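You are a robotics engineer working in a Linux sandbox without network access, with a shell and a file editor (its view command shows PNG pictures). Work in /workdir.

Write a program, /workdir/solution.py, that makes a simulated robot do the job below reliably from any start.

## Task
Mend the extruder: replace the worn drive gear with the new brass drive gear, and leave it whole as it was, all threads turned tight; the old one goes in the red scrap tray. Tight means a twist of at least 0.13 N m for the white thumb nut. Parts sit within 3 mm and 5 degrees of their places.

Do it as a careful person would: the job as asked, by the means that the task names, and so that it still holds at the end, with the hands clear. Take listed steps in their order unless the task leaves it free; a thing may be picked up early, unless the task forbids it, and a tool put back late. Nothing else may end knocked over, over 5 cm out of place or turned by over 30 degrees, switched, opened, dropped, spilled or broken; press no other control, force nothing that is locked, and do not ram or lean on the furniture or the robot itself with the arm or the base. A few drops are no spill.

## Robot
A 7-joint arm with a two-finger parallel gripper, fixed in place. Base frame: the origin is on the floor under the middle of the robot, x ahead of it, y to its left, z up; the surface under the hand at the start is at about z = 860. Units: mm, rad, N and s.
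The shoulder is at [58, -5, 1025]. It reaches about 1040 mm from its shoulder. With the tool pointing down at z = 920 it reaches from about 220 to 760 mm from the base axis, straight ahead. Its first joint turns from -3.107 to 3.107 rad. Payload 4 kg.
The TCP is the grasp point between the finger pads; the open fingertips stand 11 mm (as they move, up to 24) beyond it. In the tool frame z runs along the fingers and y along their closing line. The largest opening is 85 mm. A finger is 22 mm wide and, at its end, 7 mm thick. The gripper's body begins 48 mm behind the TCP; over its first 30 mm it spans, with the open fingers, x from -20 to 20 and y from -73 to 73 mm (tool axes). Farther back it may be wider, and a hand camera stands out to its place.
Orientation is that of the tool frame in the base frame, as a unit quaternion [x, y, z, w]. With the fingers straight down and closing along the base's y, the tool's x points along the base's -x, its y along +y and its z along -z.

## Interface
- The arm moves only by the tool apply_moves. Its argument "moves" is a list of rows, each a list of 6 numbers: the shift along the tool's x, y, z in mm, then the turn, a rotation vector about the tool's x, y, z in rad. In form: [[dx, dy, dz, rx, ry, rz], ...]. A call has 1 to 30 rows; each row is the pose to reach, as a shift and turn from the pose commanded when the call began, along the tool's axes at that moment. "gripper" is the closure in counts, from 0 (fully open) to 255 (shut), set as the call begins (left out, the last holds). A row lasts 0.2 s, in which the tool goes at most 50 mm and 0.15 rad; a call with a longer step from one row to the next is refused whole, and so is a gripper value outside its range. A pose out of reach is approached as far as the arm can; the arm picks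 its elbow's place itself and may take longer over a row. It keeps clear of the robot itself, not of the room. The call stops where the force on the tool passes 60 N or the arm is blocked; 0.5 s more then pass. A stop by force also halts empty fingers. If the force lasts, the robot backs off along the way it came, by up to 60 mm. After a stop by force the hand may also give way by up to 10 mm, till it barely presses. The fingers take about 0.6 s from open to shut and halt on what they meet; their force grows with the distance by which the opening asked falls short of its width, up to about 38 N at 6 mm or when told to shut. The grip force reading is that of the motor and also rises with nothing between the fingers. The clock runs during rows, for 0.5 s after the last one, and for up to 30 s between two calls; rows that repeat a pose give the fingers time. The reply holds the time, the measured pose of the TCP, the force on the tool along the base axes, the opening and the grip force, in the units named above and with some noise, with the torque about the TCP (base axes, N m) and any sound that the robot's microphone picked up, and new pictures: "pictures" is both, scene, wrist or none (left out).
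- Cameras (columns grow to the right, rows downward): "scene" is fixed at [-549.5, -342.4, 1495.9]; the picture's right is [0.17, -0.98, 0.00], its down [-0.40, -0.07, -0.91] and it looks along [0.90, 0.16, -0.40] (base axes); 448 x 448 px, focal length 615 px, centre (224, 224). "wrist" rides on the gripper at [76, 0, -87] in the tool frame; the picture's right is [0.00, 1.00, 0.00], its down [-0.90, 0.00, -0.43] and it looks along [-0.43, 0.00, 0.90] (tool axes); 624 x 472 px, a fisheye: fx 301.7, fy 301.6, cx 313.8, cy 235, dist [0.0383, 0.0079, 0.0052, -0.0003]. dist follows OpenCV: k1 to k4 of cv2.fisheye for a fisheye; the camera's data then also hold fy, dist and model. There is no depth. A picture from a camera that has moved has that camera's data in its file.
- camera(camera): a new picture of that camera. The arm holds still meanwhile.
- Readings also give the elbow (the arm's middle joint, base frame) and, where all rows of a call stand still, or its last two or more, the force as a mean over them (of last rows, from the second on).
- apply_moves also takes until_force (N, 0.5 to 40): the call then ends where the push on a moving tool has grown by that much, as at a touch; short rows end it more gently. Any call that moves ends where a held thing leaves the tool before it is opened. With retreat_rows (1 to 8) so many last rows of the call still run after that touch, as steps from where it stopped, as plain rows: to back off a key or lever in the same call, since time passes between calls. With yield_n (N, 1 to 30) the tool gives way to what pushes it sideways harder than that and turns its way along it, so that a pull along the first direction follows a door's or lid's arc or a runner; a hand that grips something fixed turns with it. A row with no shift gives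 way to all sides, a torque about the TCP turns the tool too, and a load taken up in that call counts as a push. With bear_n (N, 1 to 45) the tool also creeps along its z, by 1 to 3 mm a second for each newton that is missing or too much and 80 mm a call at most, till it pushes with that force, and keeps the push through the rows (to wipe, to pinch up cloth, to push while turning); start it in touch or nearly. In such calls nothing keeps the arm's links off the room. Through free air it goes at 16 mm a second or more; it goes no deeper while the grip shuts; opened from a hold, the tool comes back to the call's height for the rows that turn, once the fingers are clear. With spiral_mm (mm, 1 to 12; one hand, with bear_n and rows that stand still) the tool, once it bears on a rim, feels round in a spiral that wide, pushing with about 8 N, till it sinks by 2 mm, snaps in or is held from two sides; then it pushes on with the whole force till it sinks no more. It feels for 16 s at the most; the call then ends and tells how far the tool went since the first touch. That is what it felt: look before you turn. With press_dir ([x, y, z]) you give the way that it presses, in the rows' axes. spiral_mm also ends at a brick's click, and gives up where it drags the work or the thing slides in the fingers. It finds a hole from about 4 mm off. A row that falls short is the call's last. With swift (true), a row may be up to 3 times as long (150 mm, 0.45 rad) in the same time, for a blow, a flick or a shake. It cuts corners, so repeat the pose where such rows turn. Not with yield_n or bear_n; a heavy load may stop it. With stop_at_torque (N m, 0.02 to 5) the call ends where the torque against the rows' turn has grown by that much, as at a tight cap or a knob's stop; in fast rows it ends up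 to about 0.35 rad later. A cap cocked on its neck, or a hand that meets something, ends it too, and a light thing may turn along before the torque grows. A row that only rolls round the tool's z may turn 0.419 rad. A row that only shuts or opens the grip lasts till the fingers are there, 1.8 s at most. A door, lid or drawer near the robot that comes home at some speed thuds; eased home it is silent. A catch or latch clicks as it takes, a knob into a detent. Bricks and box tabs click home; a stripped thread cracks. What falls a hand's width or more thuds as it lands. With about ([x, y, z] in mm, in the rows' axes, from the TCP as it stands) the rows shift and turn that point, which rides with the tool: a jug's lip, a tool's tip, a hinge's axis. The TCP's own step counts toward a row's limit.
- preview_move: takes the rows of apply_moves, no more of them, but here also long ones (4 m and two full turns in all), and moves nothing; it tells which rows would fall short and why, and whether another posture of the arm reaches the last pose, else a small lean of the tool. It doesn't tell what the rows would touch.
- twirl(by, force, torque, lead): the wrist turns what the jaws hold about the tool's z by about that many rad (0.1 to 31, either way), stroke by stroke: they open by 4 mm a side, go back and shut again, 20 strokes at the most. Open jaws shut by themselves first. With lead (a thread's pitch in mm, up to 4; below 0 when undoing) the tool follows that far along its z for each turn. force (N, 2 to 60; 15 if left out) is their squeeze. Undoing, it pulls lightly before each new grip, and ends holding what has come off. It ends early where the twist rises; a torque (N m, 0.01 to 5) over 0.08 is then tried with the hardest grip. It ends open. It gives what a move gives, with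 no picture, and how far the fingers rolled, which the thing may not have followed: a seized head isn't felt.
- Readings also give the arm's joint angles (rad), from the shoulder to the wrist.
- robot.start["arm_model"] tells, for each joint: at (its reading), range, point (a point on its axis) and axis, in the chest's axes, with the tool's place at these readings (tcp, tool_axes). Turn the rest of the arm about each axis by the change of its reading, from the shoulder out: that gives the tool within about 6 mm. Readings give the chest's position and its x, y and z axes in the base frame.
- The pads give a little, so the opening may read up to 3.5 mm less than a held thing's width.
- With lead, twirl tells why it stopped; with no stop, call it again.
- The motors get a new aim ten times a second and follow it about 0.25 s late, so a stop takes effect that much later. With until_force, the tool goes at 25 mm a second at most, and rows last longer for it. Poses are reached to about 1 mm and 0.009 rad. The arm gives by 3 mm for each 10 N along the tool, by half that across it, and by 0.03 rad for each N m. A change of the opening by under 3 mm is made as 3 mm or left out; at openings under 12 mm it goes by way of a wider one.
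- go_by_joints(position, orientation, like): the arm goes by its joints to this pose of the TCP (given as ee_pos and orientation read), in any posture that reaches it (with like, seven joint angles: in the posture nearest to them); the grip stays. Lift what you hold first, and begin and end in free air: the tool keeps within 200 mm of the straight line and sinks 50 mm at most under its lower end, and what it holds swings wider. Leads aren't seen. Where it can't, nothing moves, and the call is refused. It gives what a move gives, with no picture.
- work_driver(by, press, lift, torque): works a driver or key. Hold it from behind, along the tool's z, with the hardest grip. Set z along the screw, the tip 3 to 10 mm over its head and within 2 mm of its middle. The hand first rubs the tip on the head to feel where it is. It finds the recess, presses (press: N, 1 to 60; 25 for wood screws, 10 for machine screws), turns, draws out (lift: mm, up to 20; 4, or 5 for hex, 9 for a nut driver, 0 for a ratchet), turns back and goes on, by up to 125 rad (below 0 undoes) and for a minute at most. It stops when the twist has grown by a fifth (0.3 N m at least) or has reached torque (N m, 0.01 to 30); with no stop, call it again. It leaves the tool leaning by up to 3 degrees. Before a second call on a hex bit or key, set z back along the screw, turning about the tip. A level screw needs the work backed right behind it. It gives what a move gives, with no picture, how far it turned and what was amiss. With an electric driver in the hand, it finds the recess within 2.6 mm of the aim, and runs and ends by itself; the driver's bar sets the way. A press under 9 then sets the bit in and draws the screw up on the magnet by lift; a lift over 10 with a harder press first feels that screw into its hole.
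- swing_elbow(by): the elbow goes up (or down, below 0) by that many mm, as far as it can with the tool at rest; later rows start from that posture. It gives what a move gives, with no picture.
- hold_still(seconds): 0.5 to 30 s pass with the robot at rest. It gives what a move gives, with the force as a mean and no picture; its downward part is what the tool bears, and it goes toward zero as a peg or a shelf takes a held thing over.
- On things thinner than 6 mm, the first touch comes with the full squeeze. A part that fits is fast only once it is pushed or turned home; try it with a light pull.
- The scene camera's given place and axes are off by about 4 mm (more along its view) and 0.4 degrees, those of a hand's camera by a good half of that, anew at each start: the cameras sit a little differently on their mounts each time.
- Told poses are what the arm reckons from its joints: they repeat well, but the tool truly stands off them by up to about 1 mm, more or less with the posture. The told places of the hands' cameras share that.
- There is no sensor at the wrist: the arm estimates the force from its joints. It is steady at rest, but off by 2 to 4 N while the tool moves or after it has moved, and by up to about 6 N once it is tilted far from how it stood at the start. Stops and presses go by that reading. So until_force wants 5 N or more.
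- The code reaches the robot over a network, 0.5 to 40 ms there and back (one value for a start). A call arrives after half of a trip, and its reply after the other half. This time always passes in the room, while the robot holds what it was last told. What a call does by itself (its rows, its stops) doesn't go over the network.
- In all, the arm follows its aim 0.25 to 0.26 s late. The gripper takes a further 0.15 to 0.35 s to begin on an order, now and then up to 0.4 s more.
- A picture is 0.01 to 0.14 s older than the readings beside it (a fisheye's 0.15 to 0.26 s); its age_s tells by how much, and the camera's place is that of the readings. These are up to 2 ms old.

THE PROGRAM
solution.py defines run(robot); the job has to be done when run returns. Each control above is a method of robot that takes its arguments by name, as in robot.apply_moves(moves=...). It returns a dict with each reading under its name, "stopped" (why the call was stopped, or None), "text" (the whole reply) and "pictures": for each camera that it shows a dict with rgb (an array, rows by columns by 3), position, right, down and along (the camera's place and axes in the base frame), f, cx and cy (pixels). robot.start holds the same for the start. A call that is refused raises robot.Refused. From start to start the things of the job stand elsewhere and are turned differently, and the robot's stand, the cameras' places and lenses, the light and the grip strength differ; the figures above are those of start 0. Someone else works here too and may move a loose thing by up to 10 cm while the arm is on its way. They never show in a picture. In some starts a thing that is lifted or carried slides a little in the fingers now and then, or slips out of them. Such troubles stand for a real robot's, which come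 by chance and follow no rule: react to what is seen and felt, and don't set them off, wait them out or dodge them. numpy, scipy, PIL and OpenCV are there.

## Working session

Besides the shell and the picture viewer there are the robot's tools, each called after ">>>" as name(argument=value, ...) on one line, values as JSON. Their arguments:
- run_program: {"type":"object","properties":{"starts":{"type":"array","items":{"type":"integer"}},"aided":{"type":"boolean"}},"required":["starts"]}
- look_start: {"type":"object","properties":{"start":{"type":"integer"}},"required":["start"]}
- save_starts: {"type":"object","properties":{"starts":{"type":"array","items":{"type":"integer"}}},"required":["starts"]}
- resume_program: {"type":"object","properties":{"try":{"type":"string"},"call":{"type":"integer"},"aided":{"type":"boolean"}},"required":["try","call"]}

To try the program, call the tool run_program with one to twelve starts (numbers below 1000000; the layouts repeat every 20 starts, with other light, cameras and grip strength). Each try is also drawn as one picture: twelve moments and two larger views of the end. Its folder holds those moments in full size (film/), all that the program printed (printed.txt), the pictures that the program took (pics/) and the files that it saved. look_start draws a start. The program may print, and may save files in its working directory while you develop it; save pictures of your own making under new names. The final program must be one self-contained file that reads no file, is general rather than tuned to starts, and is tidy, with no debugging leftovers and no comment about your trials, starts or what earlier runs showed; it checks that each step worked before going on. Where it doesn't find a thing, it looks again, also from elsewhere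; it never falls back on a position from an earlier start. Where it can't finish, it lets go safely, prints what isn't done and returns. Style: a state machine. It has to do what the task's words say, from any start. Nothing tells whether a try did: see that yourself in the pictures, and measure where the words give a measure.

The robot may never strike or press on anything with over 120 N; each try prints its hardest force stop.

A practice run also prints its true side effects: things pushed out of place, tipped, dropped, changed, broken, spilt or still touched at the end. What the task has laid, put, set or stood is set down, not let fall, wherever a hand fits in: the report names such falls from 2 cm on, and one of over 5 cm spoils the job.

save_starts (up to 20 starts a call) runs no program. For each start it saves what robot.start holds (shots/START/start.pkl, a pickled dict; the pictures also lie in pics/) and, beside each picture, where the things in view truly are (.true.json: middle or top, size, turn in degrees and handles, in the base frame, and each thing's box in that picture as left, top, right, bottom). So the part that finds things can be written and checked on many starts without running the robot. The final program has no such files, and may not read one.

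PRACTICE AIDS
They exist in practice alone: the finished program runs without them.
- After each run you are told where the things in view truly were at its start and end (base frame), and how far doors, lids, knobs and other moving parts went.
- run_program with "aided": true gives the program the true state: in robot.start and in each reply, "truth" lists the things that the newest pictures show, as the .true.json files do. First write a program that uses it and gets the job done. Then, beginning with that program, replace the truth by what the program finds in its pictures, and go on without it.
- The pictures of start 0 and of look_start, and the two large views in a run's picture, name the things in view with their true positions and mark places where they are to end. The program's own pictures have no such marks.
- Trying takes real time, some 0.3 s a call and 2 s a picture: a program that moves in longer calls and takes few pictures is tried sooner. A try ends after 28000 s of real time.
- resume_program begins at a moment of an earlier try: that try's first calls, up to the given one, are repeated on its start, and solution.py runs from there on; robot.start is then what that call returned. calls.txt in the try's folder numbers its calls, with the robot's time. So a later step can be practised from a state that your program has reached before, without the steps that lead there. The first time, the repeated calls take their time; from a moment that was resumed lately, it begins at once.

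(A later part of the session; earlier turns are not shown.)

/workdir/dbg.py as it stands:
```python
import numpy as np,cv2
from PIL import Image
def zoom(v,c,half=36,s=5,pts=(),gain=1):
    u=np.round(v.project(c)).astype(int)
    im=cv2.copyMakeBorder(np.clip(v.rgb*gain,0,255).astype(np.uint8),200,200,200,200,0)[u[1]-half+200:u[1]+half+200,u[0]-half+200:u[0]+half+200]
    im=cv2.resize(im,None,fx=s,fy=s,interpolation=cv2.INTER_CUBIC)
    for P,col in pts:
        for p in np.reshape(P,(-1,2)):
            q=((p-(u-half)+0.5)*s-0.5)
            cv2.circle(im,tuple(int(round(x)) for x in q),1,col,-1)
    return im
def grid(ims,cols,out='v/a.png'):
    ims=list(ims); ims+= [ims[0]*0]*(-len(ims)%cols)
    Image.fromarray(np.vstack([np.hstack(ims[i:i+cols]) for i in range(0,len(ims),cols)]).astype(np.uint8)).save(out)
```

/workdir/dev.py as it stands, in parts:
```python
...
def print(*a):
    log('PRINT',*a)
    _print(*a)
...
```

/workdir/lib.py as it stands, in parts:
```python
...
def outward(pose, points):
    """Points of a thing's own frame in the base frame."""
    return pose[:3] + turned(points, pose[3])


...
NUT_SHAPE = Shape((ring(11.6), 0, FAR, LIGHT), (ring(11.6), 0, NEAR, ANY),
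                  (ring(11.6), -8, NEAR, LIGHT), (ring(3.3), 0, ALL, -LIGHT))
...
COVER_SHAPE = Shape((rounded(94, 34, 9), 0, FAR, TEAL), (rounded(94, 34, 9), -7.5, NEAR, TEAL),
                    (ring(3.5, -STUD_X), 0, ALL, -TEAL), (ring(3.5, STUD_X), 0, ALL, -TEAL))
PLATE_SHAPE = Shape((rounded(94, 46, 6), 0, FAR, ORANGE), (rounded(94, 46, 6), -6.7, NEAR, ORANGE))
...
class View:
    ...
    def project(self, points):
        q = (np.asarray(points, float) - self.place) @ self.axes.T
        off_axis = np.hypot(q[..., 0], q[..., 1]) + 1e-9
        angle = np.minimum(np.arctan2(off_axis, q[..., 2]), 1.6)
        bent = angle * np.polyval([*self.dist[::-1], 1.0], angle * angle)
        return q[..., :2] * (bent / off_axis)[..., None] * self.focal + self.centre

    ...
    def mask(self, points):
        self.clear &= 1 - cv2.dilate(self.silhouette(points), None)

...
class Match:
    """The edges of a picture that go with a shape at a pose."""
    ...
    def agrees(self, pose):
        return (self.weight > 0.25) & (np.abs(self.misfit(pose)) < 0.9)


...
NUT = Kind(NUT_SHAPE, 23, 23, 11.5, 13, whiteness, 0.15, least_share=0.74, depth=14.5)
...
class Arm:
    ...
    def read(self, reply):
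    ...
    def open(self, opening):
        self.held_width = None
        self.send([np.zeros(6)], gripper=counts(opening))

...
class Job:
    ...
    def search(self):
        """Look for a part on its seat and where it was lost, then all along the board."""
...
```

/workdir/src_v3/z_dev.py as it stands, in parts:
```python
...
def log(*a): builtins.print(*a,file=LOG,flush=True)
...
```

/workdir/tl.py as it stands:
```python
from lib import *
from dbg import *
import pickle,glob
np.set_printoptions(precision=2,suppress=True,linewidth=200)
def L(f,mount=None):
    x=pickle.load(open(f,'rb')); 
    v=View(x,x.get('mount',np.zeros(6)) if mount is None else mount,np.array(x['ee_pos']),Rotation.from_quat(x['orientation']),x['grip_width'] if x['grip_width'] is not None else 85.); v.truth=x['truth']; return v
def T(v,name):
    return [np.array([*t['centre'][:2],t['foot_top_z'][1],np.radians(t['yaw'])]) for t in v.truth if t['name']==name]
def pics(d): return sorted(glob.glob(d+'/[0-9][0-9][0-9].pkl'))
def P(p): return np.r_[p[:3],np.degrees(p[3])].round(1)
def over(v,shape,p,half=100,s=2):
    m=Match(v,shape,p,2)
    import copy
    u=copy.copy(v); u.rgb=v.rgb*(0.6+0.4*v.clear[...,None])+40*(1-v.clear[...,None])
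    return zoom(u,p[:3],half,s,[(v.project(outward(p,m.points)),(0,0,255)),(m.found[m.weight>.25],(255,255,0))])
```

```bash
cd /workdir && cat > t32.py <<'E'
import re,sys,glob,numpy as np
for d in sorted(glob.glob('runs/021_*')+glob.glob('runs/016_*')):
    txt=open(d+'/log.txt').read()
    for m in re.finditer(r'STATE TIGHTEN.*?(?=\nSTATE)',txt,re.S):
        L=[l for l in m.group(0).split('\n') if l.startswith('#') and 'Tz' in l]
        tz=[float(re.search(r'Tz (\S+)',l).group(1)) for l in L]
        g=[i for i,l in enumerate(L) if 'gripper:255' in l]
        if not g: continue
        g=g[0]; o=[i for i,l in enumerate(L) if 'gripper:' in l and i>g][0]
        pr=re.search(r'tight at (\S+)',m.group(0))
        print(d[-11:],'pre',tz[g-1],'grip',tz[g],'roll',tz[g+1:o],'open',tz[o],'| rep',pr and pr.group(1),'b %.2f c %.2f'%(np.mean(tz[o-3:o])-tz[o],np.mean(tz[o-3:o])-tz[g]))
E
python3 t32.py
```

```text
/016_start1 pre 0.06 grip 0.06 roll [0.2, 0.15, 0.14, 0.22, 0.11, 0.17, 0.19, 0.18, 0.25] open -0.01 | rep 0.21 b 0.22 c 0.15
/016_start1 pre -0.12 grip -0.13 roll [0.08, 0.15, 0.21, 0.44] open 0.14 | rep 0.36 b 0.13 c 0.40
016_start20 pre 0.2 grip 0.23 roll [0.08, 0.2, 0.18, 0.16, 0.24, 0.19, 0.24, 0.32] open 0.01 | rep 0.23 b 0.24 c 0.02
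016_start20 pre 0.04 grip 0.07 roll [0.13, 0.05, 0.24, 0.15, 0.26, 0.39] open -0.02 | rep 0.22 b 0.29 c 0.20
016_start23 pre 0.07 grip 0.03 roll [0.33, 0.36, 0.31, 0.31] open 0.1 | rep 0.34 b 0.23 c 0.30
016_start23 pre 0.1 grip 0.01 roll [0.12, 0.08, 0.29, 0.29, 0.37, 0.43] open 0.15 | rep 0.29 b 0.21 c 0.35
016_start26 pre 0.02 grip 0.02 roll [0.19, 0.24, 0.15, 0.2] open -0.01 | rep 0.26 b 0.21 c 0.18
016_start26 pre 0.04 grip -0.08 roll [0.06, 0.18, 0.03, 0.11, 0.23] open -0.03 | rep 0.22 b 0.15 c 0.20
016_start35 pre 0.04 grip 0.09 roll [0.26, 0.38, 0.19, 0.14] open 0.05 | rep 0.30 b 0.19 c 0.15
016_start35 pre -0.02 grip 0.04 roll [0.2, 0.17, 0.18, 0.23, 0.13, 0.17, 0.19, 0.16, -0.11, 0.11] open -0.01 | rep 0.19 b 0.06 c 0.01
/016_start4 pre -0.06 grip -0.12 roll [0.12, 0.2, 0.15, 0.21] open -0.02 | rep 0.22 b 0.21 c 0.31
/016_start4 pre -0.01 grip -0.15 roll [0.2, 0.19, 0.23, 0.24] open -0.1 | rep 0.27 b 0.32 c 0.37
021_start55 pre -0.04 grip -0.05 roll [0.18, 0.18, 0.29, 0.2, 0.19, 0.35] open 0.07 | rep 0.21 b 0.18 c 0.30
021_start55 pre 0.08 grip 0.04 roll [0.32, 0.29, 0.23, 0.29] open 0.12 | rep 0.28 b 0.15 c 0.23
021_start56 pre 0.17 grip 0.22 roll [0.46, 0.4, 0.36, 0.28] open 0.06 | rep 0.29 b 0.29 c 0.13
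021_start56 pre 0.13 grip 0.11 roll [0.4, 0.41, 0.42, 0.29, 0.39, 0.52] open 0.19 | rep 0.22 b 0.21 c 0.29
021_start57 pre -0.23 grip -0.2 roll [-0.04, 0.05, 0.04, 0.04, 0.02, 0.05, 0.09, 0.08] open -0.15 | rep 0.21 b 0.22 c 0.27
021_start57 pre -0.01 grip -0.03 roll [0.16, 0.23, 0.14, 0.17] open -0.08 | rep 0.34 b 0.26 c 0.21
021_start58 pre 0.17 grip 0.23 roll [0.23, 0.08, 0.3, 0.27, 0.23, 0.21] open -0.04 | rep 0.21 b 0.28 c 0.01
021_start58 pre -0.06 grip -0.1 roll [0.13, 0.14, 0.27, 0.17, 0.17, 0.2, 0.35, 0.34, 0.15, 0.27] open 0.07 | rep 0.18 b 0.18 c 0.35
021_start59 pre 0.17 grip 0.24 roll [0.31, 0.44, 0.46, 0.41] open 0.12 | rep 0.24 b 0.32 c 0.20
021_start59 pre 0.06 grip 0.05 roll [0.31, 0.39, 0.4, 0.37] open 0.16 | rep 0.27 b 0.23 c 0.34
021_start60 pre 0.12 grip 0.11 roll [0.31, 0.19, 0.24, 0.28, 0.32, 0.39] open 0.15 | rep 0.23 b 0.18 c 0.22
021_start60 pre 0.23 grip 0.14 roll [0.36, 0.36, 0.35, 0.27] open 0.06 | rep 0.31 b 0.27 c 0.19
021_start61 pre -0.01 grip 0.0 roll [0.24, 0.33, 0.32, 0.29] open 0.09 | rep 0.24 b 0.22 c 0.31
021_start61 pre 0.13 grip 0.05 roll [0.25, 0.29, 0.35, 0.35, 0.35, 0.32] open 0.06 | rep 0.20 b 0.28 c 0.29
021_start62 pre -0.03 grip -0.04 roll [0.01, 0.13, 0.27, 0.24, 0.26, 0.32, 0.29, 0.27, 0.24, 0.27] open 0.03 | rep 0.14 b 0.23 c 0.30
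021_start62 pre 0.14 grip 0.12 roll [0.36, 0.37, 0.41, 0.37] open 0.18 | rep 0.22 b 0.20 c 0.26
021_start63 pre 0.04 grip 0.01 roll [0.09, -0.1, -0.01, 0.05, 0.12, -0.05, -0.03, 0.12, 0.06, 0.1] open -0.16 | rep 0.22 b 0.25 c 0.08
021_start63 pre -0.08 grip -0.06 roll [0.06, 0.1, 0.06, -0.06] open -0.17 | rep 0.20 b 0.20 c 0.09
021_start64 pre 0.45 grip 0.4 roll [0.63, 0.68, 0.61, 0.63] open 0.4 | rep 0.54 b 0.24 c 0.24
021_start64 pre 0.19 grip 0.16 roll [0.46, 0.37, 0.52, 0.4] open 0.11 | rep 0.37 b 0.32 c 0.27
```

```bash
cd /workdir && awk '/STATE PICK_UP first/{f=1} f{print; n++} n>75{exit}' runs/021_start61/log.txt | cut -c1-230
```

```text
STATE PICK_UP first thumb nut t 652.0 call 192 grasp [ -0.2  -0.5 -15.5   0.1] pose [ 526.2 -206.2  882.  -134.7] body [ 464.9 -272.7  923.   214.7]
#193 mv {n:1,end:[-0.06,-0.12,-16.0,0.0,0.0,0.0]} | t 652.9 p [464.3, -271.9, 1002.1] ypr [-145.2   -0.2   -0.3] F [0.9, -1.4, -0.9] Tz 0.03 w 46.8 0.0 q37 -0.67 0.918 
#194 mv {gripper:146,n:3,end:[88.35,-18.57,-0.04,-0.01,0.0,-0.18]} | t 654.0 p [527.3, -206.2, 1001.4] ypr [-134.7   -0.3    0. ] F [-0.1, -1.4, -0.3] Tz 0.17 w 36.8 0.1 q37 -0.691 0.908 
#195 mv {n:3,end:[-0.37,-0.76,87.4,0.0,0.0,-0.0]} | t 655.1 p [525.8, -205.3, 913.5] ypr [-134.2    0.3   -0.2] F [1.7, -0.5, -0.7] Tz 0.1 w 36.8 0.1 q37 -0.679 0.857 
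#196 hold  | t 656.2 p [525.9, -205.6, 914.0] ypr [-134.2    0.4    0. ] F [1.42, -0.76, -0.17] Tz 0.13 w 36.8 0.0 q37 -0.679 0.857 
#197 picture
#198 mv {n:4,end:[0.55,0.04,-88.0,0.0,0.0,0.0]} | t 660.6 p [525.7, -205.8, 1002.5] ypr [-134.2    0.4    0. ] F [1.4, -3.1, -0.9] Tz -0.01 w 36.8 0.1 q37 -0.705 0.922 
#199 mv {gripper:146,n:2,end:[-59.92,0.19,0.12,0.0,-0.01,0.01]} | t 661.6 p [483.7, -248.3, 1002.0] ypr [-134.7    0.     0.3] F [0.5, -1.5, -0.2] Tz 0.1 w 36.8 0.0 q37 -0.707 1.023 
#200 hold  | t 662.6 p [484.1, -248.3, 1001.9] ypr [-134.7   -0.1    0.2] F [0.96, -1.54, -0.53] Tz 0.12 w 36.8 0.1 q37 -0.705 1.021 
#201 picture
   bfit measure lean0 [ 604.2 -222.7  882.     0. ] -> [ 602.8 -221.4  882.     0. ] 0.85
   close first thumb nut [ 602.8 -221.4  882.   225.3] lean 0.0
   T white thumb nut [603.0, -221.0, 875.0] -151.0 0 [869.0, 882.0]
   T white thumb nut [430.0, -366.0, 875.0] -136.0 0 [869.0, 882.0]
#202 mv {gripper:146,n:9,end:[102.67,65.44,-0.02,0.0,0.0,-1.05]} | t 665.8 p [603.1, -222.0, 1000.4] ypr [-74.7   0.4  -0.4] F [-0.8, -2.7, -1.3] Tz 0.08 w 36.8 0.1 q37 -0.869 1.894 
#203 mv {n:3,end:[0.07,0.57,86.4,-0.01,-0.01,-0.0]} | t 666.9 p [602.9, -221.9, 915.5] ypr [-74.9  -0.2   0.3] F [0.3, -1.3, 0.1] Tz 0.03 w 36.8 0.1 q37 -0.859 1.817 
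#204 hold  | t 667.9 p [602.8, -221.7, 915.1] ypr [-74.8  -0.    0.3] F [0.2, -1.48, -0.27] Tz 0.0 w 36.8 0.0 q37 -0.859 1.817 
#205 picture
   bfit measure lean0 [ 602.8 -221.4  882.   225.3] -> [ 602.7 -221.2  882.   225.3] 0.91
   bfit measure lean0 [ 602.8 -224.4  882.     0. ] -> [ 602.7 -221.2  882.     0. ] 0.9
   close first thumb nut [ 602.7 -221.2  882.   225.3] lean 0.0
   T white thumb nut [603.0, -221.0, 875.0] -151.0 0 [869.0, 882.0]
   T white thumb nut [430.0, -366.0, 875.0] -136.0 0 [869.0, 882.0]
#206 mv {n:4,end:[-0.07,0.49,-86.9,0.0,0.0,0.0]} | t 669.7 p [602.7, -220.8, 1002.5] ypr [-74.8  -0.2   0.5] F [0.3, -2.6, -0.1] Tz 0.18 w 36.8 0.0 q37 -0.871 1.885 
#207 mv {n:9,end:[-0.37,-0.07,0.5,0.01,-0.0,1.05]} | t 672.0 p [603.3, -221.5, 1001.6] ypr [-134.8   -0.2   -0.1] F [0.0, -2.6, -1.7] Tz -0.04 w 36.8 0.1 q37 -0.663 0.92 
#208 mv {n:3,end:[0.15,-0.5,87.12,-0.0,0.0,-0.0]} | t 673.2 p [602.6, -222.0, 914.2] ypr [-134.7   -0.3   -0.1] F [-0.1, -1.1, -0.7] Tz 0.14 w 36.8 0.0 q37 -0.63 0.876 
#209 mv {n:1,end:[0.41,-0.29,-0.17,-0.0,0.0,-0.0]} | t 673.9 p [602.8, -221.5, 914.1] ypr [-134.6   -0.2   -0.1] F [0.5, -1.3, -1.2] Tz 0.15 w 36.8 0.1 q37 -0.632 0.876 
#210 mv {until_force:6.0,n:10,end:[0.06,0.03,17.6,0.0,0.0,0.0]} | t 676.4 p [602.7, -220.7, 897.0] ypr [-134.6    0.3   -0. ] F [0.2, -1.6, -1.1] Tz 0.12 w 36.8 0.0 q37 -0.656 0.857 
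#211 mv {gripper:255,n:1,end:[0.0,0.0,0.0,0.0,0.0,0.0]} | t 677.8 p [602.6, -220.8, 896.8] ypr [-134.6    0.1   -0.1] F [0.15, -1.85, -0.74] Tz 0.12 w 22.9 34.3 q37 -0.654 0.857 
#212 hold  | t 678.8 p [602.6, -220.8, 896.8] ypr [-134.6    0.3   -0. ] F [0.15, -1.91, -0.87] Tz 0.12 w 22.9 34.8 q37 -0.654 0.857 
#213 picture
   bfit measure lean0 [ 602.5 -220.9  882.  -134.7] -> [ 602.  -221.3  882.  -134.7] 0.76
STATE PUT_ON first thumb nut t 678.8 call 213 grasp [  0.8  -0.1 -14.8   0. ] pose None body [ 464.9 -272.7  923.   214.7]
#214 mv {n:2,end:[0.17,-0.01,-37.7,0.0,0.0,0.0]} | t 679.9 p [602.8, -220.3, 935.3] ypr [-134.6    0.3   -0. ] F [0.8, -2.1, -0.3] Tz 0.07 w 22.9 35.0 q37 -0.663 0.88 
#215 mv {n:2,end:[-49.26,-27.14,0.59,-0.0,-0.0,0.09]} | t 680.8 p [548.5, -236.6, 934.0] ypr [-140.1    0.1    0. ] F [0.1, -2.5, -0.3] Tz 0.01 w 22.9 34.6 q37 -0.656 0.826 
#216 mv {n:3,end:[0.13,0.05,-68.5,0.0,0.0,0.0]} | t 682.0 p [548.6, -236.2, 1002.7] ypr [-140.     0.    -0.1] F [0.7, -0.4, 0.2] Tz 0.06 w 22.9 34.4 q37 -0.667 0.869 
#217 mv {n:2,end:[-50.97,-22.37,0.21,-0.0,-0.0,0.09]} | t 682.9 p [495.5, -252.2, 1002.8] ypr [-145.3    0.1    0.4] F [0.3, -2.6, -0.2] Tz 0.03 w 22.9 35.0 q37 -0.695 0.836 
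#218 mv {n:1,end:[-0.06,-0.51,2.0,0.01,-0.0,-0.0]} | t 683.6 p [495.1, -251.8, 999.8] ypr [-145.2   -0.4   -0.2] F [0.3, -1.7, 0.7] Tz 0.06 w 22.9 34.2 q37 -0.691 0.834 
#219 hold  | t 684.7 p [495.0, -251.9, 1000.1] ypr [-145.3   -0.3   -0.1] F [0.21, -1.72, 0.7] Tz 0.07 w 22.9 34.8 q37 -0.691 0.834 
#220 picture
   bfit regauge lean0 [ 494.3 -252.3  985.3 -145.3] -> [ 494.3 -252.3  986.3 -145.3] 0.44
PRINT PUT_ON, first thumb nut: it has shifted in the fingers
STATE RECOVER first thumb nut t 684.7 call 220 grasp [  0.8  -0.1 -14.8   0. ] pose None body [ 464.9 -272.7  923.   214.7]
STATE PARK first thumb nut t 684.7 call 220 grasp [  0.8  -0.1 -14.8   0. ] pose None body [ 464.9 -272.7  923.   214.7]
#221 mv {n:1,end:[-0.01,-0.0,-2.4,0.0,0.0,0.0]} | t 686.4 p [495.0, -251.9, 1002.3] ypr [-145.3   -0.3   -0.1] F [0.7, -0.7, 0.0] Tz 0.09 w 22.9 34.8 q37 -0.691 0.836 
#222 mv {n:2,end:[51.6,-19.75,-0.46,-0.0,0.01,-0.18]} | t 687.3 p [526.4, -206.5, 1003.2] ypr [-134.6    0.1    0.1] F [-0.2, -1.6, -1.7] Tz 0.08 w 22.9 34.7 q37 -0.728 0.901 
#223 mv {until_force:6.0,n:30,end:[-0.12,-0.29,110.4,0.0,0.0,0.0]} | t 694.3 p [526.3, -205.8, 896.0] ypr [-134.5    0.    -0.1] F [0.9, -1.7, -0.4] Tz 0.11 w 22.9 34.5 q37 -0.684 0.824 stopped in row 30: the force on the tool cha
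#224 mv {gripper:155,n:1,end:[0.0,0.0,0.0,0.0,0.0,0.0]} | t 695.4 p [526.2, -205.8, 895.9] ypr [-134.5    0.    -0.1] F [1.24, -1.73, -1.18] Tz 0.11 w 33.6 0.1 q37 -0.684 0.824 
#225 mv {n:2,end:[0.02,-0.06,-31.1,0.0,0.0,0.0]} | t 696.3 p [525.8, -206.3, 927.3] ypr [-134.5    0.     0. ] F [-0.3, -2.4, -1.7] Tz 0.13 w 33.6 0.0 q37 -0.698 0.85 
#226 hold  | t 697.4 p [526.0, -206.0, 927.1] ypr [-134.5    0.    -0.1] F [-0.04, -2.31, -1.76] Tz 0.14 w 33.6 0.0 q37 -0.698 0.85 
#227 picture
   bfit measure lean0 [ 525.7 -206.3  882.  -134.5] -> [ 525.7 -205.4  882.  -134.5] 0.92
   bfit measure lean0 [ 522.7 -207.8  882.     0. ] -> [ 525.7 -205.4  882.     0. ] 0.9
STATE CHOOSE first thumb nut t 697.4 call 227 grasp [  0.8  -0.1 -14.8   0. ] pose [ 525.7 -205.4  882.  -134.5] body [ 464.9 -272.7  923.   214.7]
STATE PICK_UP first thumb nut t 697.4 call 227 grasp [  0.8  -0.1 -14.8   0. ] pose [ 525.7 -205.4  882.  -134.5] body [ 464.9 -272.7  923.   214.7]
#228 mv {n:1,end:[0.22,-0.63,13.1,-0.0,-0.0,0.0]} | t 698.9 p [525.6, -204.7, 914.2] ypr [-134.5   -0.1   -0. ] F [0.6, -2.0, -1.0] Tz 0.06 w 33.6 0.0 q37 -0.689 0.84 
#229 hold  | t 699.9 p [525.7, -205.3, 914.2] ypr [-134.5    0.    -0.1] F [0.75, -2.29, -1.17] Tz 0.08 w 33.6 0.1 q37 -0.689 0.84 
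#230 picture
   bfit measure lean0 [ 525.7 -205.4  882.  -134.5] -> [ 525.6 -205.5  882.  -134.5] 0.86
   bfit measure lean0 [ 522.7 -208.4  882.     0. ] -> [ 525.6 -205.5  882.     0. ] 0.85
   close first thumb nut [ 525.6 -205.5  882.   225.3] lean 0.0
   T white thumb nut [526.0, -206.0, 875.0] -151.0 0 [869.0, 882.0]
   T white thumb nut [430.0, -366.0, 875.0] -136.0 0 [869.0, 882.0]
#231 mv {n:1,end:[-0.19,0.08,4.2,-0.0,-0.0,0.0]} | t 701.4 p [525.8, -205.3, 910.0] ypr [-135.     0.    -0.1] F [0.8, -1.9, -1.0] Tz 0.21 w 33.6 0.1 q37 -0.684 0.829 
#232 mv {until_force:6.0,n:8,end:[-0.01,0.02,13.5,0.0,0.0,0.0]} | t 703.5 p [525.5, -205.7, 896.3] ypr [-135.    -0.1   -0.1] F [0.6, -0.9, -1.5] Tz 0.14 w 33.6 0.0 q37 -0.674 0.82 
#233 mv {gripper:255,n:1,end:[0.0,0.0,0.0,0.0,0.0,0.0]} | t 704.6 p [525.7, -205.5, 896.5] ypr [-135.     0.2    0.2] F [0.7, -1.62, -0.26] Tz 0.06 w 22.9 34.9 q37 -0.674 0.82 
#234 hold  | t 705.7 p [525.7, -205.5, 896.5] ypr [-135.     0.2    0.2] F [0.87, -2.23, 0.6] Tz 0.06 w 22.9 34.4 q37 -0.674 0.82 
#235 picture
   bfit measure lean0 [ 525.7 -205.5  882.  -134.7] -> [ 525.4 -205.3  882.  -134.7] 0.74
STATE PUT_ON first thumb nut t 705.7 call 235 grasp [  0.1  -0.3 -14.5   0. ] pose None body [ 464.9 -272.7  923.   214.7]
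#236 mv {n:2,end:[0.11,0.13,-38.0,0.0,0.0,0.0]} | t 706.8 p [525.7, -205.2, 934.4] ypr [-135.     0.2    0.2] F [2.1, -1.8, 0.1] Tz 0.07 w 22.9 34.8 q37 -0.691 0.852 
#237 mv {n:1,end:[-7.1,1.61,-0.12,0.0,-0.0,0.02]} | t 707.5 p [521.7, -211.9, 934.5] ypr [-136.     0.2    0.2] F [0.4, -2.4, -2.3] Tz 0.19 w 22.9 34.6 q37 -0.688 0.852 
#238 mv {n:3,end:[0.2,0.23,-68.0,0.0,0.0,0.0]} | t 708.8 p [522.0, -211.8, 1002.6] ypr [-136.    -0.1   -0. ] F [1.8, -2.1, -1.1] Tz 0.01 w 22.9 34.8 q37 -0.73 0.888 
#239 mv {n:2,end:[-47.9,10.2,0.18,-0.0,0.0,0.16]} | t 709.8 p [494.2, -252.6, 1002.1] ypr [-145.8    0.1   -0.2] F [0.8, -2.5, -0.1] Tz 0.18 w 22.9 34.9 q37 -0.686 0.838 
#240 mv {n:1,end:[0.48,0.13,1.6,-0.0,-0.0,-0.01]} | t 710.5 p [495.2, -252.3, 1000.7] ypr [-145.2   -0.3    0.2] F [0.8, -3.1, 1.3] Tz 0.17 w 22.9 35.0 q37 -0.684 0.838 
#241 hold  | t 711.5 p [495.2, -252.4, 1001.0] ypr [-145.2   -0.3    0.2] F [0.79, -3.09, 1.33] Tz 0.17 w 22.9 35.2 q37 -0.684 0.838 
```

```bash
cd /workdir && grep -n "picture\|fit\|PRINT\|STATE" runs/021_start61/log.txt | awk -F: '$1>330' | sed -n 1,60p | cut -c1-150; grep -B12 -A6 "PRINT PUT_ON" runs/021_start63/log.txt | cut -c1-200;  grep -B8 -A30 "PRINT PUT_ON" runs/021_start64/log.txt | cut -c1-200
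```

```text
332:#235 picture
333:   bfit measure lean0 [ 525.7 -205.5  882.  -134.7] -> [ 525.4 -205.3  882.  -134.7] 0.74
334:STATE PUT_ON first thumb nut t 705.7 call 235 grasp [  0.1  -0.3 -14.5   0. ] pose None body [ 464.9 -272.7  923.   214.7]
341:#242 picture
342:   bfit regauge lean0 [ 495.  -252.2  986.5 -145.2] -> [ 495.  -252.2  987.4 -145.2] 0.46
343:   fit put_on [ 464.9 -272.7  923.   214.7] -> [ 465.4 -274.   923.   217.3] 0.67
346:#245 picture
347:   fit locate_extruder [ 464.9 -272.7  923.   214.7] -> [ 465.  -272.7  923.   214.9] 0.58
350:#248 picture
351:   fit locate_extruder [ 464.9 -272.7  923.   216.3] -> [ 465.  -272.6  923.   214.9] 0.66
354:#251 picture
355:   fit locate_extruder [ 465.  -272.6  923.   214.9] -> [ 466.3 -271.9  923.   214.9] 0.57
358:#254 picture
359:   fit locate_extruder [ 465.  -272.6  923.   216.3] -> [ 465.1 -272.7  923.   215.1] 0.4
362:#257 picture
363:   fit locate_extruder [ 466.7 -272.6  923.   216.3] -> [ 465.9 -271.9  923.   214.9] 0.56
365:#259 picture
366:   fit locate_extruder [ 465.  -272.6  923.   216.3] -> [ 466.  -271.8  923.   214.9] 0.57
367:PRINT PUT_ON, first thumb nut: the extruder isn't to be seen
368:STATE RECOVER first thumb nut t 724.8 call 259 grasp [  0.1  -0.3 -13.6   0. ] pose None body [ 465.  -272.6  923.   216.3]
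369:STATE PARK first thumb nut t 724.8 call 259 grasp [  0.1  -0.3 -13.6   0. ] pose None body [ 465.  -272.6  923.   216.3]
375:#265 picture
376:   bfit measure lean0 [ 541.4 -231.1  882.  -134.7] -> [ 541.4 -230.9  882.  -134.7] 0.95
377:   bfit measure lean0 [ 538.4 -234.1  882.     0. ] -> [ 541.4 -230.9  882.     0. ] 0.94
378:STATE CHOOSE first thumb nut t 737.1 call 265 grasp [  0.1  -0.3 -13.6   0. ] pose [ 541.4 -230.9  882.  -134.7] body [ 465.  -272.6  923.   216.3
379:STATE PICK_UP first thumb nut t 737.1 call 265 grasp [  0.1  -0.3 -13.6   0. ] pose [ 541.4 -230.9  882.  -134.7] body [ 465.  -272.6  923.   216.
382:#268 picture
383:   bfit measure lean0 [ 541.4 -230.9  882.  -134.7] -> [ 541.6 -231.1  882.  -134.7] 0.85
384:   bfit measure lean0 [ 538.4 -233.9  882.     0. ] -> [ 541.7 -231.1  882.     0. ] 0.86
393:#274 picture
394:   bfit measure lean0 [ 541.9 -231.3  882.  -134.7] -> [ 541.5 -231.2  882.  -134.7] 0.74
395:STATE PUT_ON first thumb nut t 746.1 call 274 grasp [ -0.3  -0.3 -15.1   0. ] pose None body [ 465.  -272.6  923.   216.3]
400:#279 picture
401:   bfit regauge lean0 [ 494.6 -251.3  985.5 -144. ] -> [ 494.6 -251.3  986.7 -144. ] 0.62
402:   fit put_on [ 465.  -272.6  923.   216.3] -> [ 465.3 -273.8  923.   216.9] 0.69
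406:#283 picture
407:   fit locate_extruder [ 465.  -272.6  923.   216.3] -> [ 465.1 -272.8  923.   214.9] 0.6
410:#286 picture
411:   fit locate_extruder [ 465.  -272.6  923.   216.3] -> [ 465.5 -272.4  923.   214.9] 0.68
414:#289 picture
415:   fit locate_extruder [ 465.5 -272.4  923.   214.9] -> [ 465.1 -272.4  923.   214.8] 0.58
418:#292 picture
419:   fit locate_extruder [ 465.5 -272.4  923.   216.3] -> [ 465.2 -272.8  923.   215.1] 0.41
422:#295 picture
423:   fit locate_extruder [ 465.5 -274.1  923.   216.3] -> [ 466.5 -271.5  923.   214.9] 0.56
425:#297 picture
426:   fit locate_extruder [ 465.5 -272.4  923.   216.3] -> [ 466.4 -271.6  923.   214.9] 0.55
427:PRINT PUT_ON, first thumb nut: the extruder isn't to be seen
428:STATE RECOVER first thumb nut t 764.8 call 297 grasp [ -0.3  -0.3 -13.9   0. ] pose None body [ 465.5 -272.4  923.   216.3]
429:STATE PARK first thumb nut t 764.8 call 297 grasp [ -0.3  -0.3 -13.9   0. ] pose None body [ 465.5 -272.4  923.   216.3]
435:#303 picture
436:   bfit measure lean0 [ 526.7 -205.7  882.  -134.8] -> [ 526.6 -205.8  882.  -134.8] 0.97
437:   bfit measure lean0 [ 523.7 -208.7  882.     0. ] -> [ 526.6 -205.8  882.     0. ] 0.95
438:STATE CHOOSE first thumb nut t 777.5 call 303 grasp [ -0.3  -0.3 -13.9   0. ] pose [ 526.6 -205.8  882.  -134.8] body [ 465.5 -272.4  923.   216.3
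439:STATE PICK_UP first thumb nut t 777.5 call 303 grasp [ -0.3  -0.3 -13.9   0. ] pose [ 526.6 -205.8  882.  -134.8] body [ 465.5 -272.4  923.   216.
442:#306 picture
443:   bfit measure lean0 [ 526.6 -205.8  882.  -134.8] -> [ 526.5 -205.6  882.  -134.8] 0.9
444:   bfit measure lean0 [ 523.6 -208.8  882.     0. ] -> [ 526.5 -205.6  882.     0. ] 0.89
454:#313 picture
455:   bfit measure lean0 [ 526.3 -205.3  882.  -134.7] -> [ 525.8 -205.1  882.  -134.7] 0.83
#161 hold  | t 630.8 p [446.6, -346.2, 892.9] ypr [43.2  0.1  0.1] F [0.86, 1.89, 0.85] Tz -0.06 w 34.0 27.5 q37 0.344 -1.466 
#162 picture
   bfit measure lean0 [ 446.3 -346.5  877.    43.5] -> [ 446.1 -346.2  877.    43.4] 0.96
STATE PUT_ON cover t 630.8 call 162 grasp [ -0.4   0.4 -15.9   0.2] pose None body [ 512.1 -243.6  923.   235.5]
#163 mv {n:2,end:[0.04,0.1,-38.1,0.0,0.0,0.0]} | t 631.7 p [446.7, -346.0, 931.4] ypr [43.2  0.1  0.1] F [-0.3, -0.3, 0.1] Tz -0.14 w 34.0 28.2 q37 0.36 -1.48 
#164 mv {n:3,end:[-10.99,2.81,0.39,0.0,-0.0,-0.32]} | t 632.8 p [452.3, -336.9, 931.3] ypr [61.6 -0.2  0. ] F [0.2, 1.4, -0.4] Tz -0.17 w 34.0 27.5 q37 0.281 -1.215 
#165 mv {n:3,end:[-0.19,0.05,-67.7,0.0,0.0,0.0]} | t 633.9 p [452.7, -335.9, 999.0] ypr [61.5 -0.2  0.1] F [1.2, 1.4, -1.0] Tz -0.12 w 34.0 28.5 q37 0.298 -1.234 
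#166 mv {n:24,end:[-109.16,-7.76,0.39,-0.01,0.0,-3.03]} | t 639.2 p [511.1, -244.7, 997.8] ypr [-124.7   -0.1    0.4] F [-0.4, 1.8, 2.1] Tz -0.21 w 34.0 27.4 q37 -0.452 1.274 
#167 mv {n:1,end:[1.14,-0.17,0.9,0.01,0.0,0.0]} | t 639.9 p [511.8, -243.1, 997.4] ypr [-124.7   -0.    -0.4] F [-0.9, 0.3, 0.9] Tz -0.31 w 34.0 27.5 q37 -0.45 1.271 
#168 hold  | t 640.9 p [511.6, -243.1, 997.2] ypr [-124.7    0.    -0.3] F [-0.43, 0.49, 1.13] Tz -0.28 w 34.0 27.9 q37 -0.45 1.271 
#169 picture
   bfit regauge lean0 [ 512.1 -243.   981.3 -124.5] -> [ 512.1 -243.   982.  -124.5] 0.43
PRINT PUT_ON, cover: it has shifted in the fingers
STATE RECOVER cover t 640.9 call 169 grasp [ -0.4   0.4 -15.9   0.2] pose None body [ 512.1 -243.6  923.   235.5]
STATE PARK cover t 640.9 call 169 grasp [ -0.4   0.4 -15.9   0.2] pose None body [ 512.1 -243.6  923.   235.5]
#170 mv {n:1,end:[0.0,-0.01,-1.8,0.0,0.0,0.0]} | t 642.6 p [511.7, -243.0, 999.5] ypr [-124.7    0.    -0.3] F [0.7, 0.6, -0.2] Tz -0.35 w 34.0 28.0 q37 -0.45 1.272 
#171 mv {n:12,end:[-118.12,-12.73,0.55,-0.0,0.0,1.54]} | t 645.5 p [434.2, -332.9, 998.5] ypr [146.8  -0.1   0.1] F [-0.1, 0.9, -1.0] Tz -0.13 w 34.0 27.4 q37 -0.056 0.126 
#172 mv {n:2,end:[0.09,-0.17,67.5,0.0,0.0,0.0]} | t 646.4 p [434.1, -332.9, 931.5] ypr [146.9   0.4  -0.1] F [-0.6, 1.8, 1.4] Tz -0.1 w 34.0 28.0 q37 -0.052 0.129 
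#173 mv {n:2,end:[-2.56,17.66,0.44,-0.0,-0.01,0.23]} | t 647.3 p [422.5, -346.6, 930.1] ypr [133.3  -0.   -0.1] F [0.9, 2.2, 1.5] Tz -0.12 w 34.0 28.0 q37 0.012 -0.04 
#160 mv {n:1,end:[0.22,0.7,3.8,-0.0,0.0,0.0]} | t 615.8 p [527.8, -380.7, 904.7] ypr [-136.3    0.3    0.2] F [0.7, 1.0, -1.9] Tz 0.03 w 47.6 0.0 q37 -0.138 1.388 
#161 mv {until_force:6.0,n:7,end:[-0.06,-0.05,11.7,0.0,0.0,0.0]} | t 617.8 p [527.6, -381.6, 893.1] ypr [-136.3    0.3    0.2] F [0.0, -0.5, -0.5] Tz 0.13 w 47.6 0.1 q37 -0.136 1.388 
#162 mv {gripper:255,n:1,end:[0.0,0.0,0.0,0.0,0.0,0.0]} | t 619.4 p [527.6, -381.5, 892.8] ypr [-136.3    0.4    0.2] F [0.06, -0.32, 0.14] Tz 0.12 w 34.1 37.0 q37 -0.138 1.388 
#163 hold  | t 620.4 p [527.6, -381.5, 892.8] ypr [-136.3    0.3    0.2] F [0.08, -0.22, 0.09] Tz 0.12 w 34.1 36.9 q37 -0.138 1.388 
#164 picture
   bfit measure lean0 [ 528.2 -380.9  877.  -136.4] -> [ 528.2 -380.8  877.  -136.2] 0.86
STATE PUT_ON cover t 620.4 call 164 grasp [ -0.9  -0.  -15.8   0.1] pose None body [ 643.5 -258.8  923.   216.9]
#165 mv {n:2,end:[0.18,0.16,-38.2,0.0,0.0,0.0]} | t 621.6 p [527.8, -381.2, 932.4] ypr [-136.3    0.1    0. ] F [1.2, -0.1, -1.9] Tz 0.07 w 22.8 0.1 q37 -0.138 1.389 stopped in row 2: the held thing l
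PRINT PUT_ON, cover: it slipped out of the fingers
STATE RECOVER cover t 621.6 call 165 grasp [ -0.9  -0.  -15.8   0.1] pose None body [ 643.5 -258.8  923.   216.9]
#166 mv {gripper:114,n:1,end:[0.0,0.0,0.0,0.0,0.0,0.0]} | t 622.9 p [527.7, -381.3, 932.2] ypr [-136.3    0.1    0. ] F [1.17, 0.12, -0.97] Tz 0.06 w 47.6 0.0 q37 -0.138 1.389 
#167 mv {n:3,end:[0.13,0.05,-69.8,0.0,0.0,0.0]} | t 624.1 p [527.7, -381.3, 1001.9] ypr [-136.3    0.1    0. ] F [0.8, -0.9, -2.2] Tz -0.02 w 47.6 0.2 q37 -0.138 1.398 
#168 mv {n:1,end:[0.0,0.0,0.0,0.0,-0.0,-0.0]} | t 624.8 p [528.0, -381.2, 1002.4] ypr [-136.3    0.1    0. ] F [-0.3, -1.7, -2.3] Tz -0.02 w 47.6 0.0 q37 -0.138 1.398 
STATE CHOOSE cover t 624.8 call 168 grasp [ -0.9  -0.  -15.8   0.1] pose None body [ 643.5 -258.8  923.   216.9]
STATE SEARCH first thumb nut t 624.8 call 168 grasp [ -0.9  -0.  -15.8   0.1] pose None body [ 643.5 -258.8  923.   216.9]
#169 mv {gripper:45,n:3,end:[59.34,-54.48,0.47,0.0,-0.0,0.0]} | t 625.9 p [532.8, -300.4, 1001.6] ypr [-136.3   -0.     0.1] F [0.9, 0.1, -0.4] Tz 0.25 w 70.5 0.1 q37 -0.15 1.269 
#170 hold  | t 627.0 p [532.7, -300.5, 1001.5] ypr [-136.3    0.1    0. ] F [0.26, -0.59, -0.63] Tz 0.27 w 70.5 0.1 q37 -0.152 1.271 
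#171 picture
   bfit measure lean0 [ 599.3 -348.8  882.     0. ] -> [ 599.1 -346.3  882.     0. ] 0.91
   bfit measure lean0 [ 549.8 -284.3  882.     0. ] -> [ 551.4 -283.7  882.     0. ] 0.87
   bfit measure lean0 [ 554.3 -270.8  882.     0. ] -> [ 551.4 -283.7  882.     0. ] 0.87
STATE CHOOSE first thumb nut t 627.0 call 171 grasp [ -0.9  -0.  -15.8   0.1] pose [ 551.4 -283.7  882.  -180. ] body [ 643.5 -258.8  923.   216.9]
STATE SEARCH second thumb nut t 627.0 call 171 grasp [ -0.9  -0.  -15.8   0.1] pose None body [ 643.5 -258.8  923.   216.9]
#172 mv {gripper:45,n:3,end:[-8.64,79.11,-0.46,0.0,-0.0,0.0]} | t 629.1 p [581.0, -363.8, 1001.4] ypr [-136.8   -0.3   -0.6] F [0.9, 0.4, -0.8] Tz 0.12 w 70.5 0.0 q37 -0.126 1.326 
#173 hold  | t 630.2 p [581.0, -363.5, 1001.6] ypr [-136.8   -0.2   -0.4] F [1.17, 0.37, -1.75] Tz 0.13 w 70.5 0.1 q37 -0.126 1.326 
#174 picture
   bfit measure lean0 [ 597.6 -347.2  882.     0. ] -> [ 599.  -346.2  882.     0. ] 0.87
STATE CHOOSE second thumb nut t 630.2 call 174 grasp [ -0.9  -0.  -15.8   0.1] pose [ 599.  -346.2  882.  -180. ] body [ 643.5 -258.8  923.   216.9]
STATE SEARCH cover t 630.2 call 174 grasp [ -0.9  -0.  -15.8   0.1] pose None body [ 643.5 -258.8  923.   216.9]
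#175 mv {gripper:45,n:3,end:[-75.91,-23.36,0.04,-0.01,0.0,-0.01]} | t 632.4 p [509.8, -398.5, 1001.8] ypr [-136.3   -0.2    0.4] F [0.2, 1.2, -1.8] Tz 0.05 w 70.5 0.0 q37 -0.138 1.436 
#176 hold  | t 633.4 p [510.4, -399.0, 1002.3] ypr [-136.3   -0.1    0.5] F [0.21, 1.23, -2.08] Tz 0.05 w 70.5 0.1 q37 -0.138 1.436 
#177 picture
   bfit measure lean0 [ 528.4 -381.4  877.    41.4] -> [ 527.9 -380.4  877.    43.8] 0.88
STATE CHOOSE cover t 633.4 call 177 grasp [ -0.9  -0.  -15.8   0.1] pose [ 527.9 -380.4  877.  -136.2] body [ 643.5 -258.8  923.   216.9]
STATE PICK_UP cover t 633.4 call 177 grasp [ -0.9  -0.  -15.8   0.1] pose [ 527.9 -380.4  877.  -136.2] body [ 643.5 -258.8  923.   216.9]
#178 mv {gripper:114,n:1,end:[25.49,-1.33,0.26,0.01,0.0,-0.0]} | t 635.2 p [527.6, -381.0, 1002.3] ypr [-136.3    0.     0. ] F [0.3, 0.5, -1.0] Tz 0.08 w 47.6 0.1 q37 -0.138 1.398 
#179 mv {n:3,end:[0.62,-0.19,93.3,0.0,0.0,-0.0]} | t 636.3 p [527.9, -380.0, 908.7] ypr [-136.3   -0.1   -0. ] F [0.0, 1.4, -0.2] Tz 0.06 w 47.6 0.1 q37 -0.136 1.382 
#180 hold  | t 637.3 p [527.8, -379.6, 908.7] ypr [-136.3    0.     0. ] F [0.39, 1.61, -1.21] Tz 0.09 w 47.6 0.1 q37 -0.136 1.382 
#181 picture
```

```bash
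cd /workdir && cat > t33.py <<'E'
from tl import *
import copy
def ov(f,shape,p,half=130,s=2,mask=None):
    v=L('runs/'+f+'.pkl'); p=np.array(p,float); p[3]=np.radians(p[3])
    if mask is not None: v.mask(outward(np.r_[v.tcp-[0,0,14.5],0],NUT.hull))
    m=Match(v,shape,p,1.5); ok=m.agrees(p)
    u=copy.copy(v); u.rgb=v.rgb*(0.6+0.4*v.clear[...,None])+40*(1-v.clear[...,None])
    px=v.project(outward(p,m.points)); print(f,round(ok.mean(),2),round(m.in_sight,2),v.tcp,[ (t['name'],t['centre'],t.get('tilt')) for t in v.truth if 'cover' in t['name']])
    return zoom(u,p[:3],half,s,[(px[ok],(0,255,0)),(px[~ok],(255,0,255))])
if __name__=='__main__':
  ims=[ov('021_start61/220',NUT_SHAPE,[494.3,-252.3,986.3,-145],65,4),
     ov('021_start61/245',PLATE_SHAPE,[465,-272.7,923,214.9],mask=1),
     ov('021_start61/251',PLATE_SHAPE,[465,-272.7,923,214.9],mask=1),
     ov('021_start63/169',COVER_SHAPE,[512.1,-243,982,-124.5]),
     ov('021_start56/290',COVER_SHAPE,[563.9,-178.4,949.1,199.4]),
     ov('021_start60/306',COVER_SHAPE,[614.5,-138.2,949,236.])]
  grid(ims,3)
E
python3 t33.py
```

```text
021_start61/220 0.4 0.72 [ 495.  -251.9 1000.1] [('extruder cover', [465.0, -273.0, 945.0], 0)]
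021_start61/245 0.58 1.0 [ 407.3 -312.2 1000.8] [('extruder cover', [465.0, -273.0, 945.0], 0)]
021_start61/251 0.59 1.0 [ 407.5 -312.2 1002.1] [('extruder cover', [465.0, -273.0, 945.0], 0)]
021_start63/169 0.44 0.8 [ 511.6 -243.1  997.2] [('extruder cover', [512.0, -243.0, 977.0], 1)]
021_start56/290 0.59 1.0 [ 562.9 -179.   986.4] [('extruder cover', [564.0, -178.0, 945.0], 0)]
021_start60/306 0.25 1.0 [ 614.  -137.1  985.9] [('extruder cover', [614.0, -139.0, 945.0], 0)]
```

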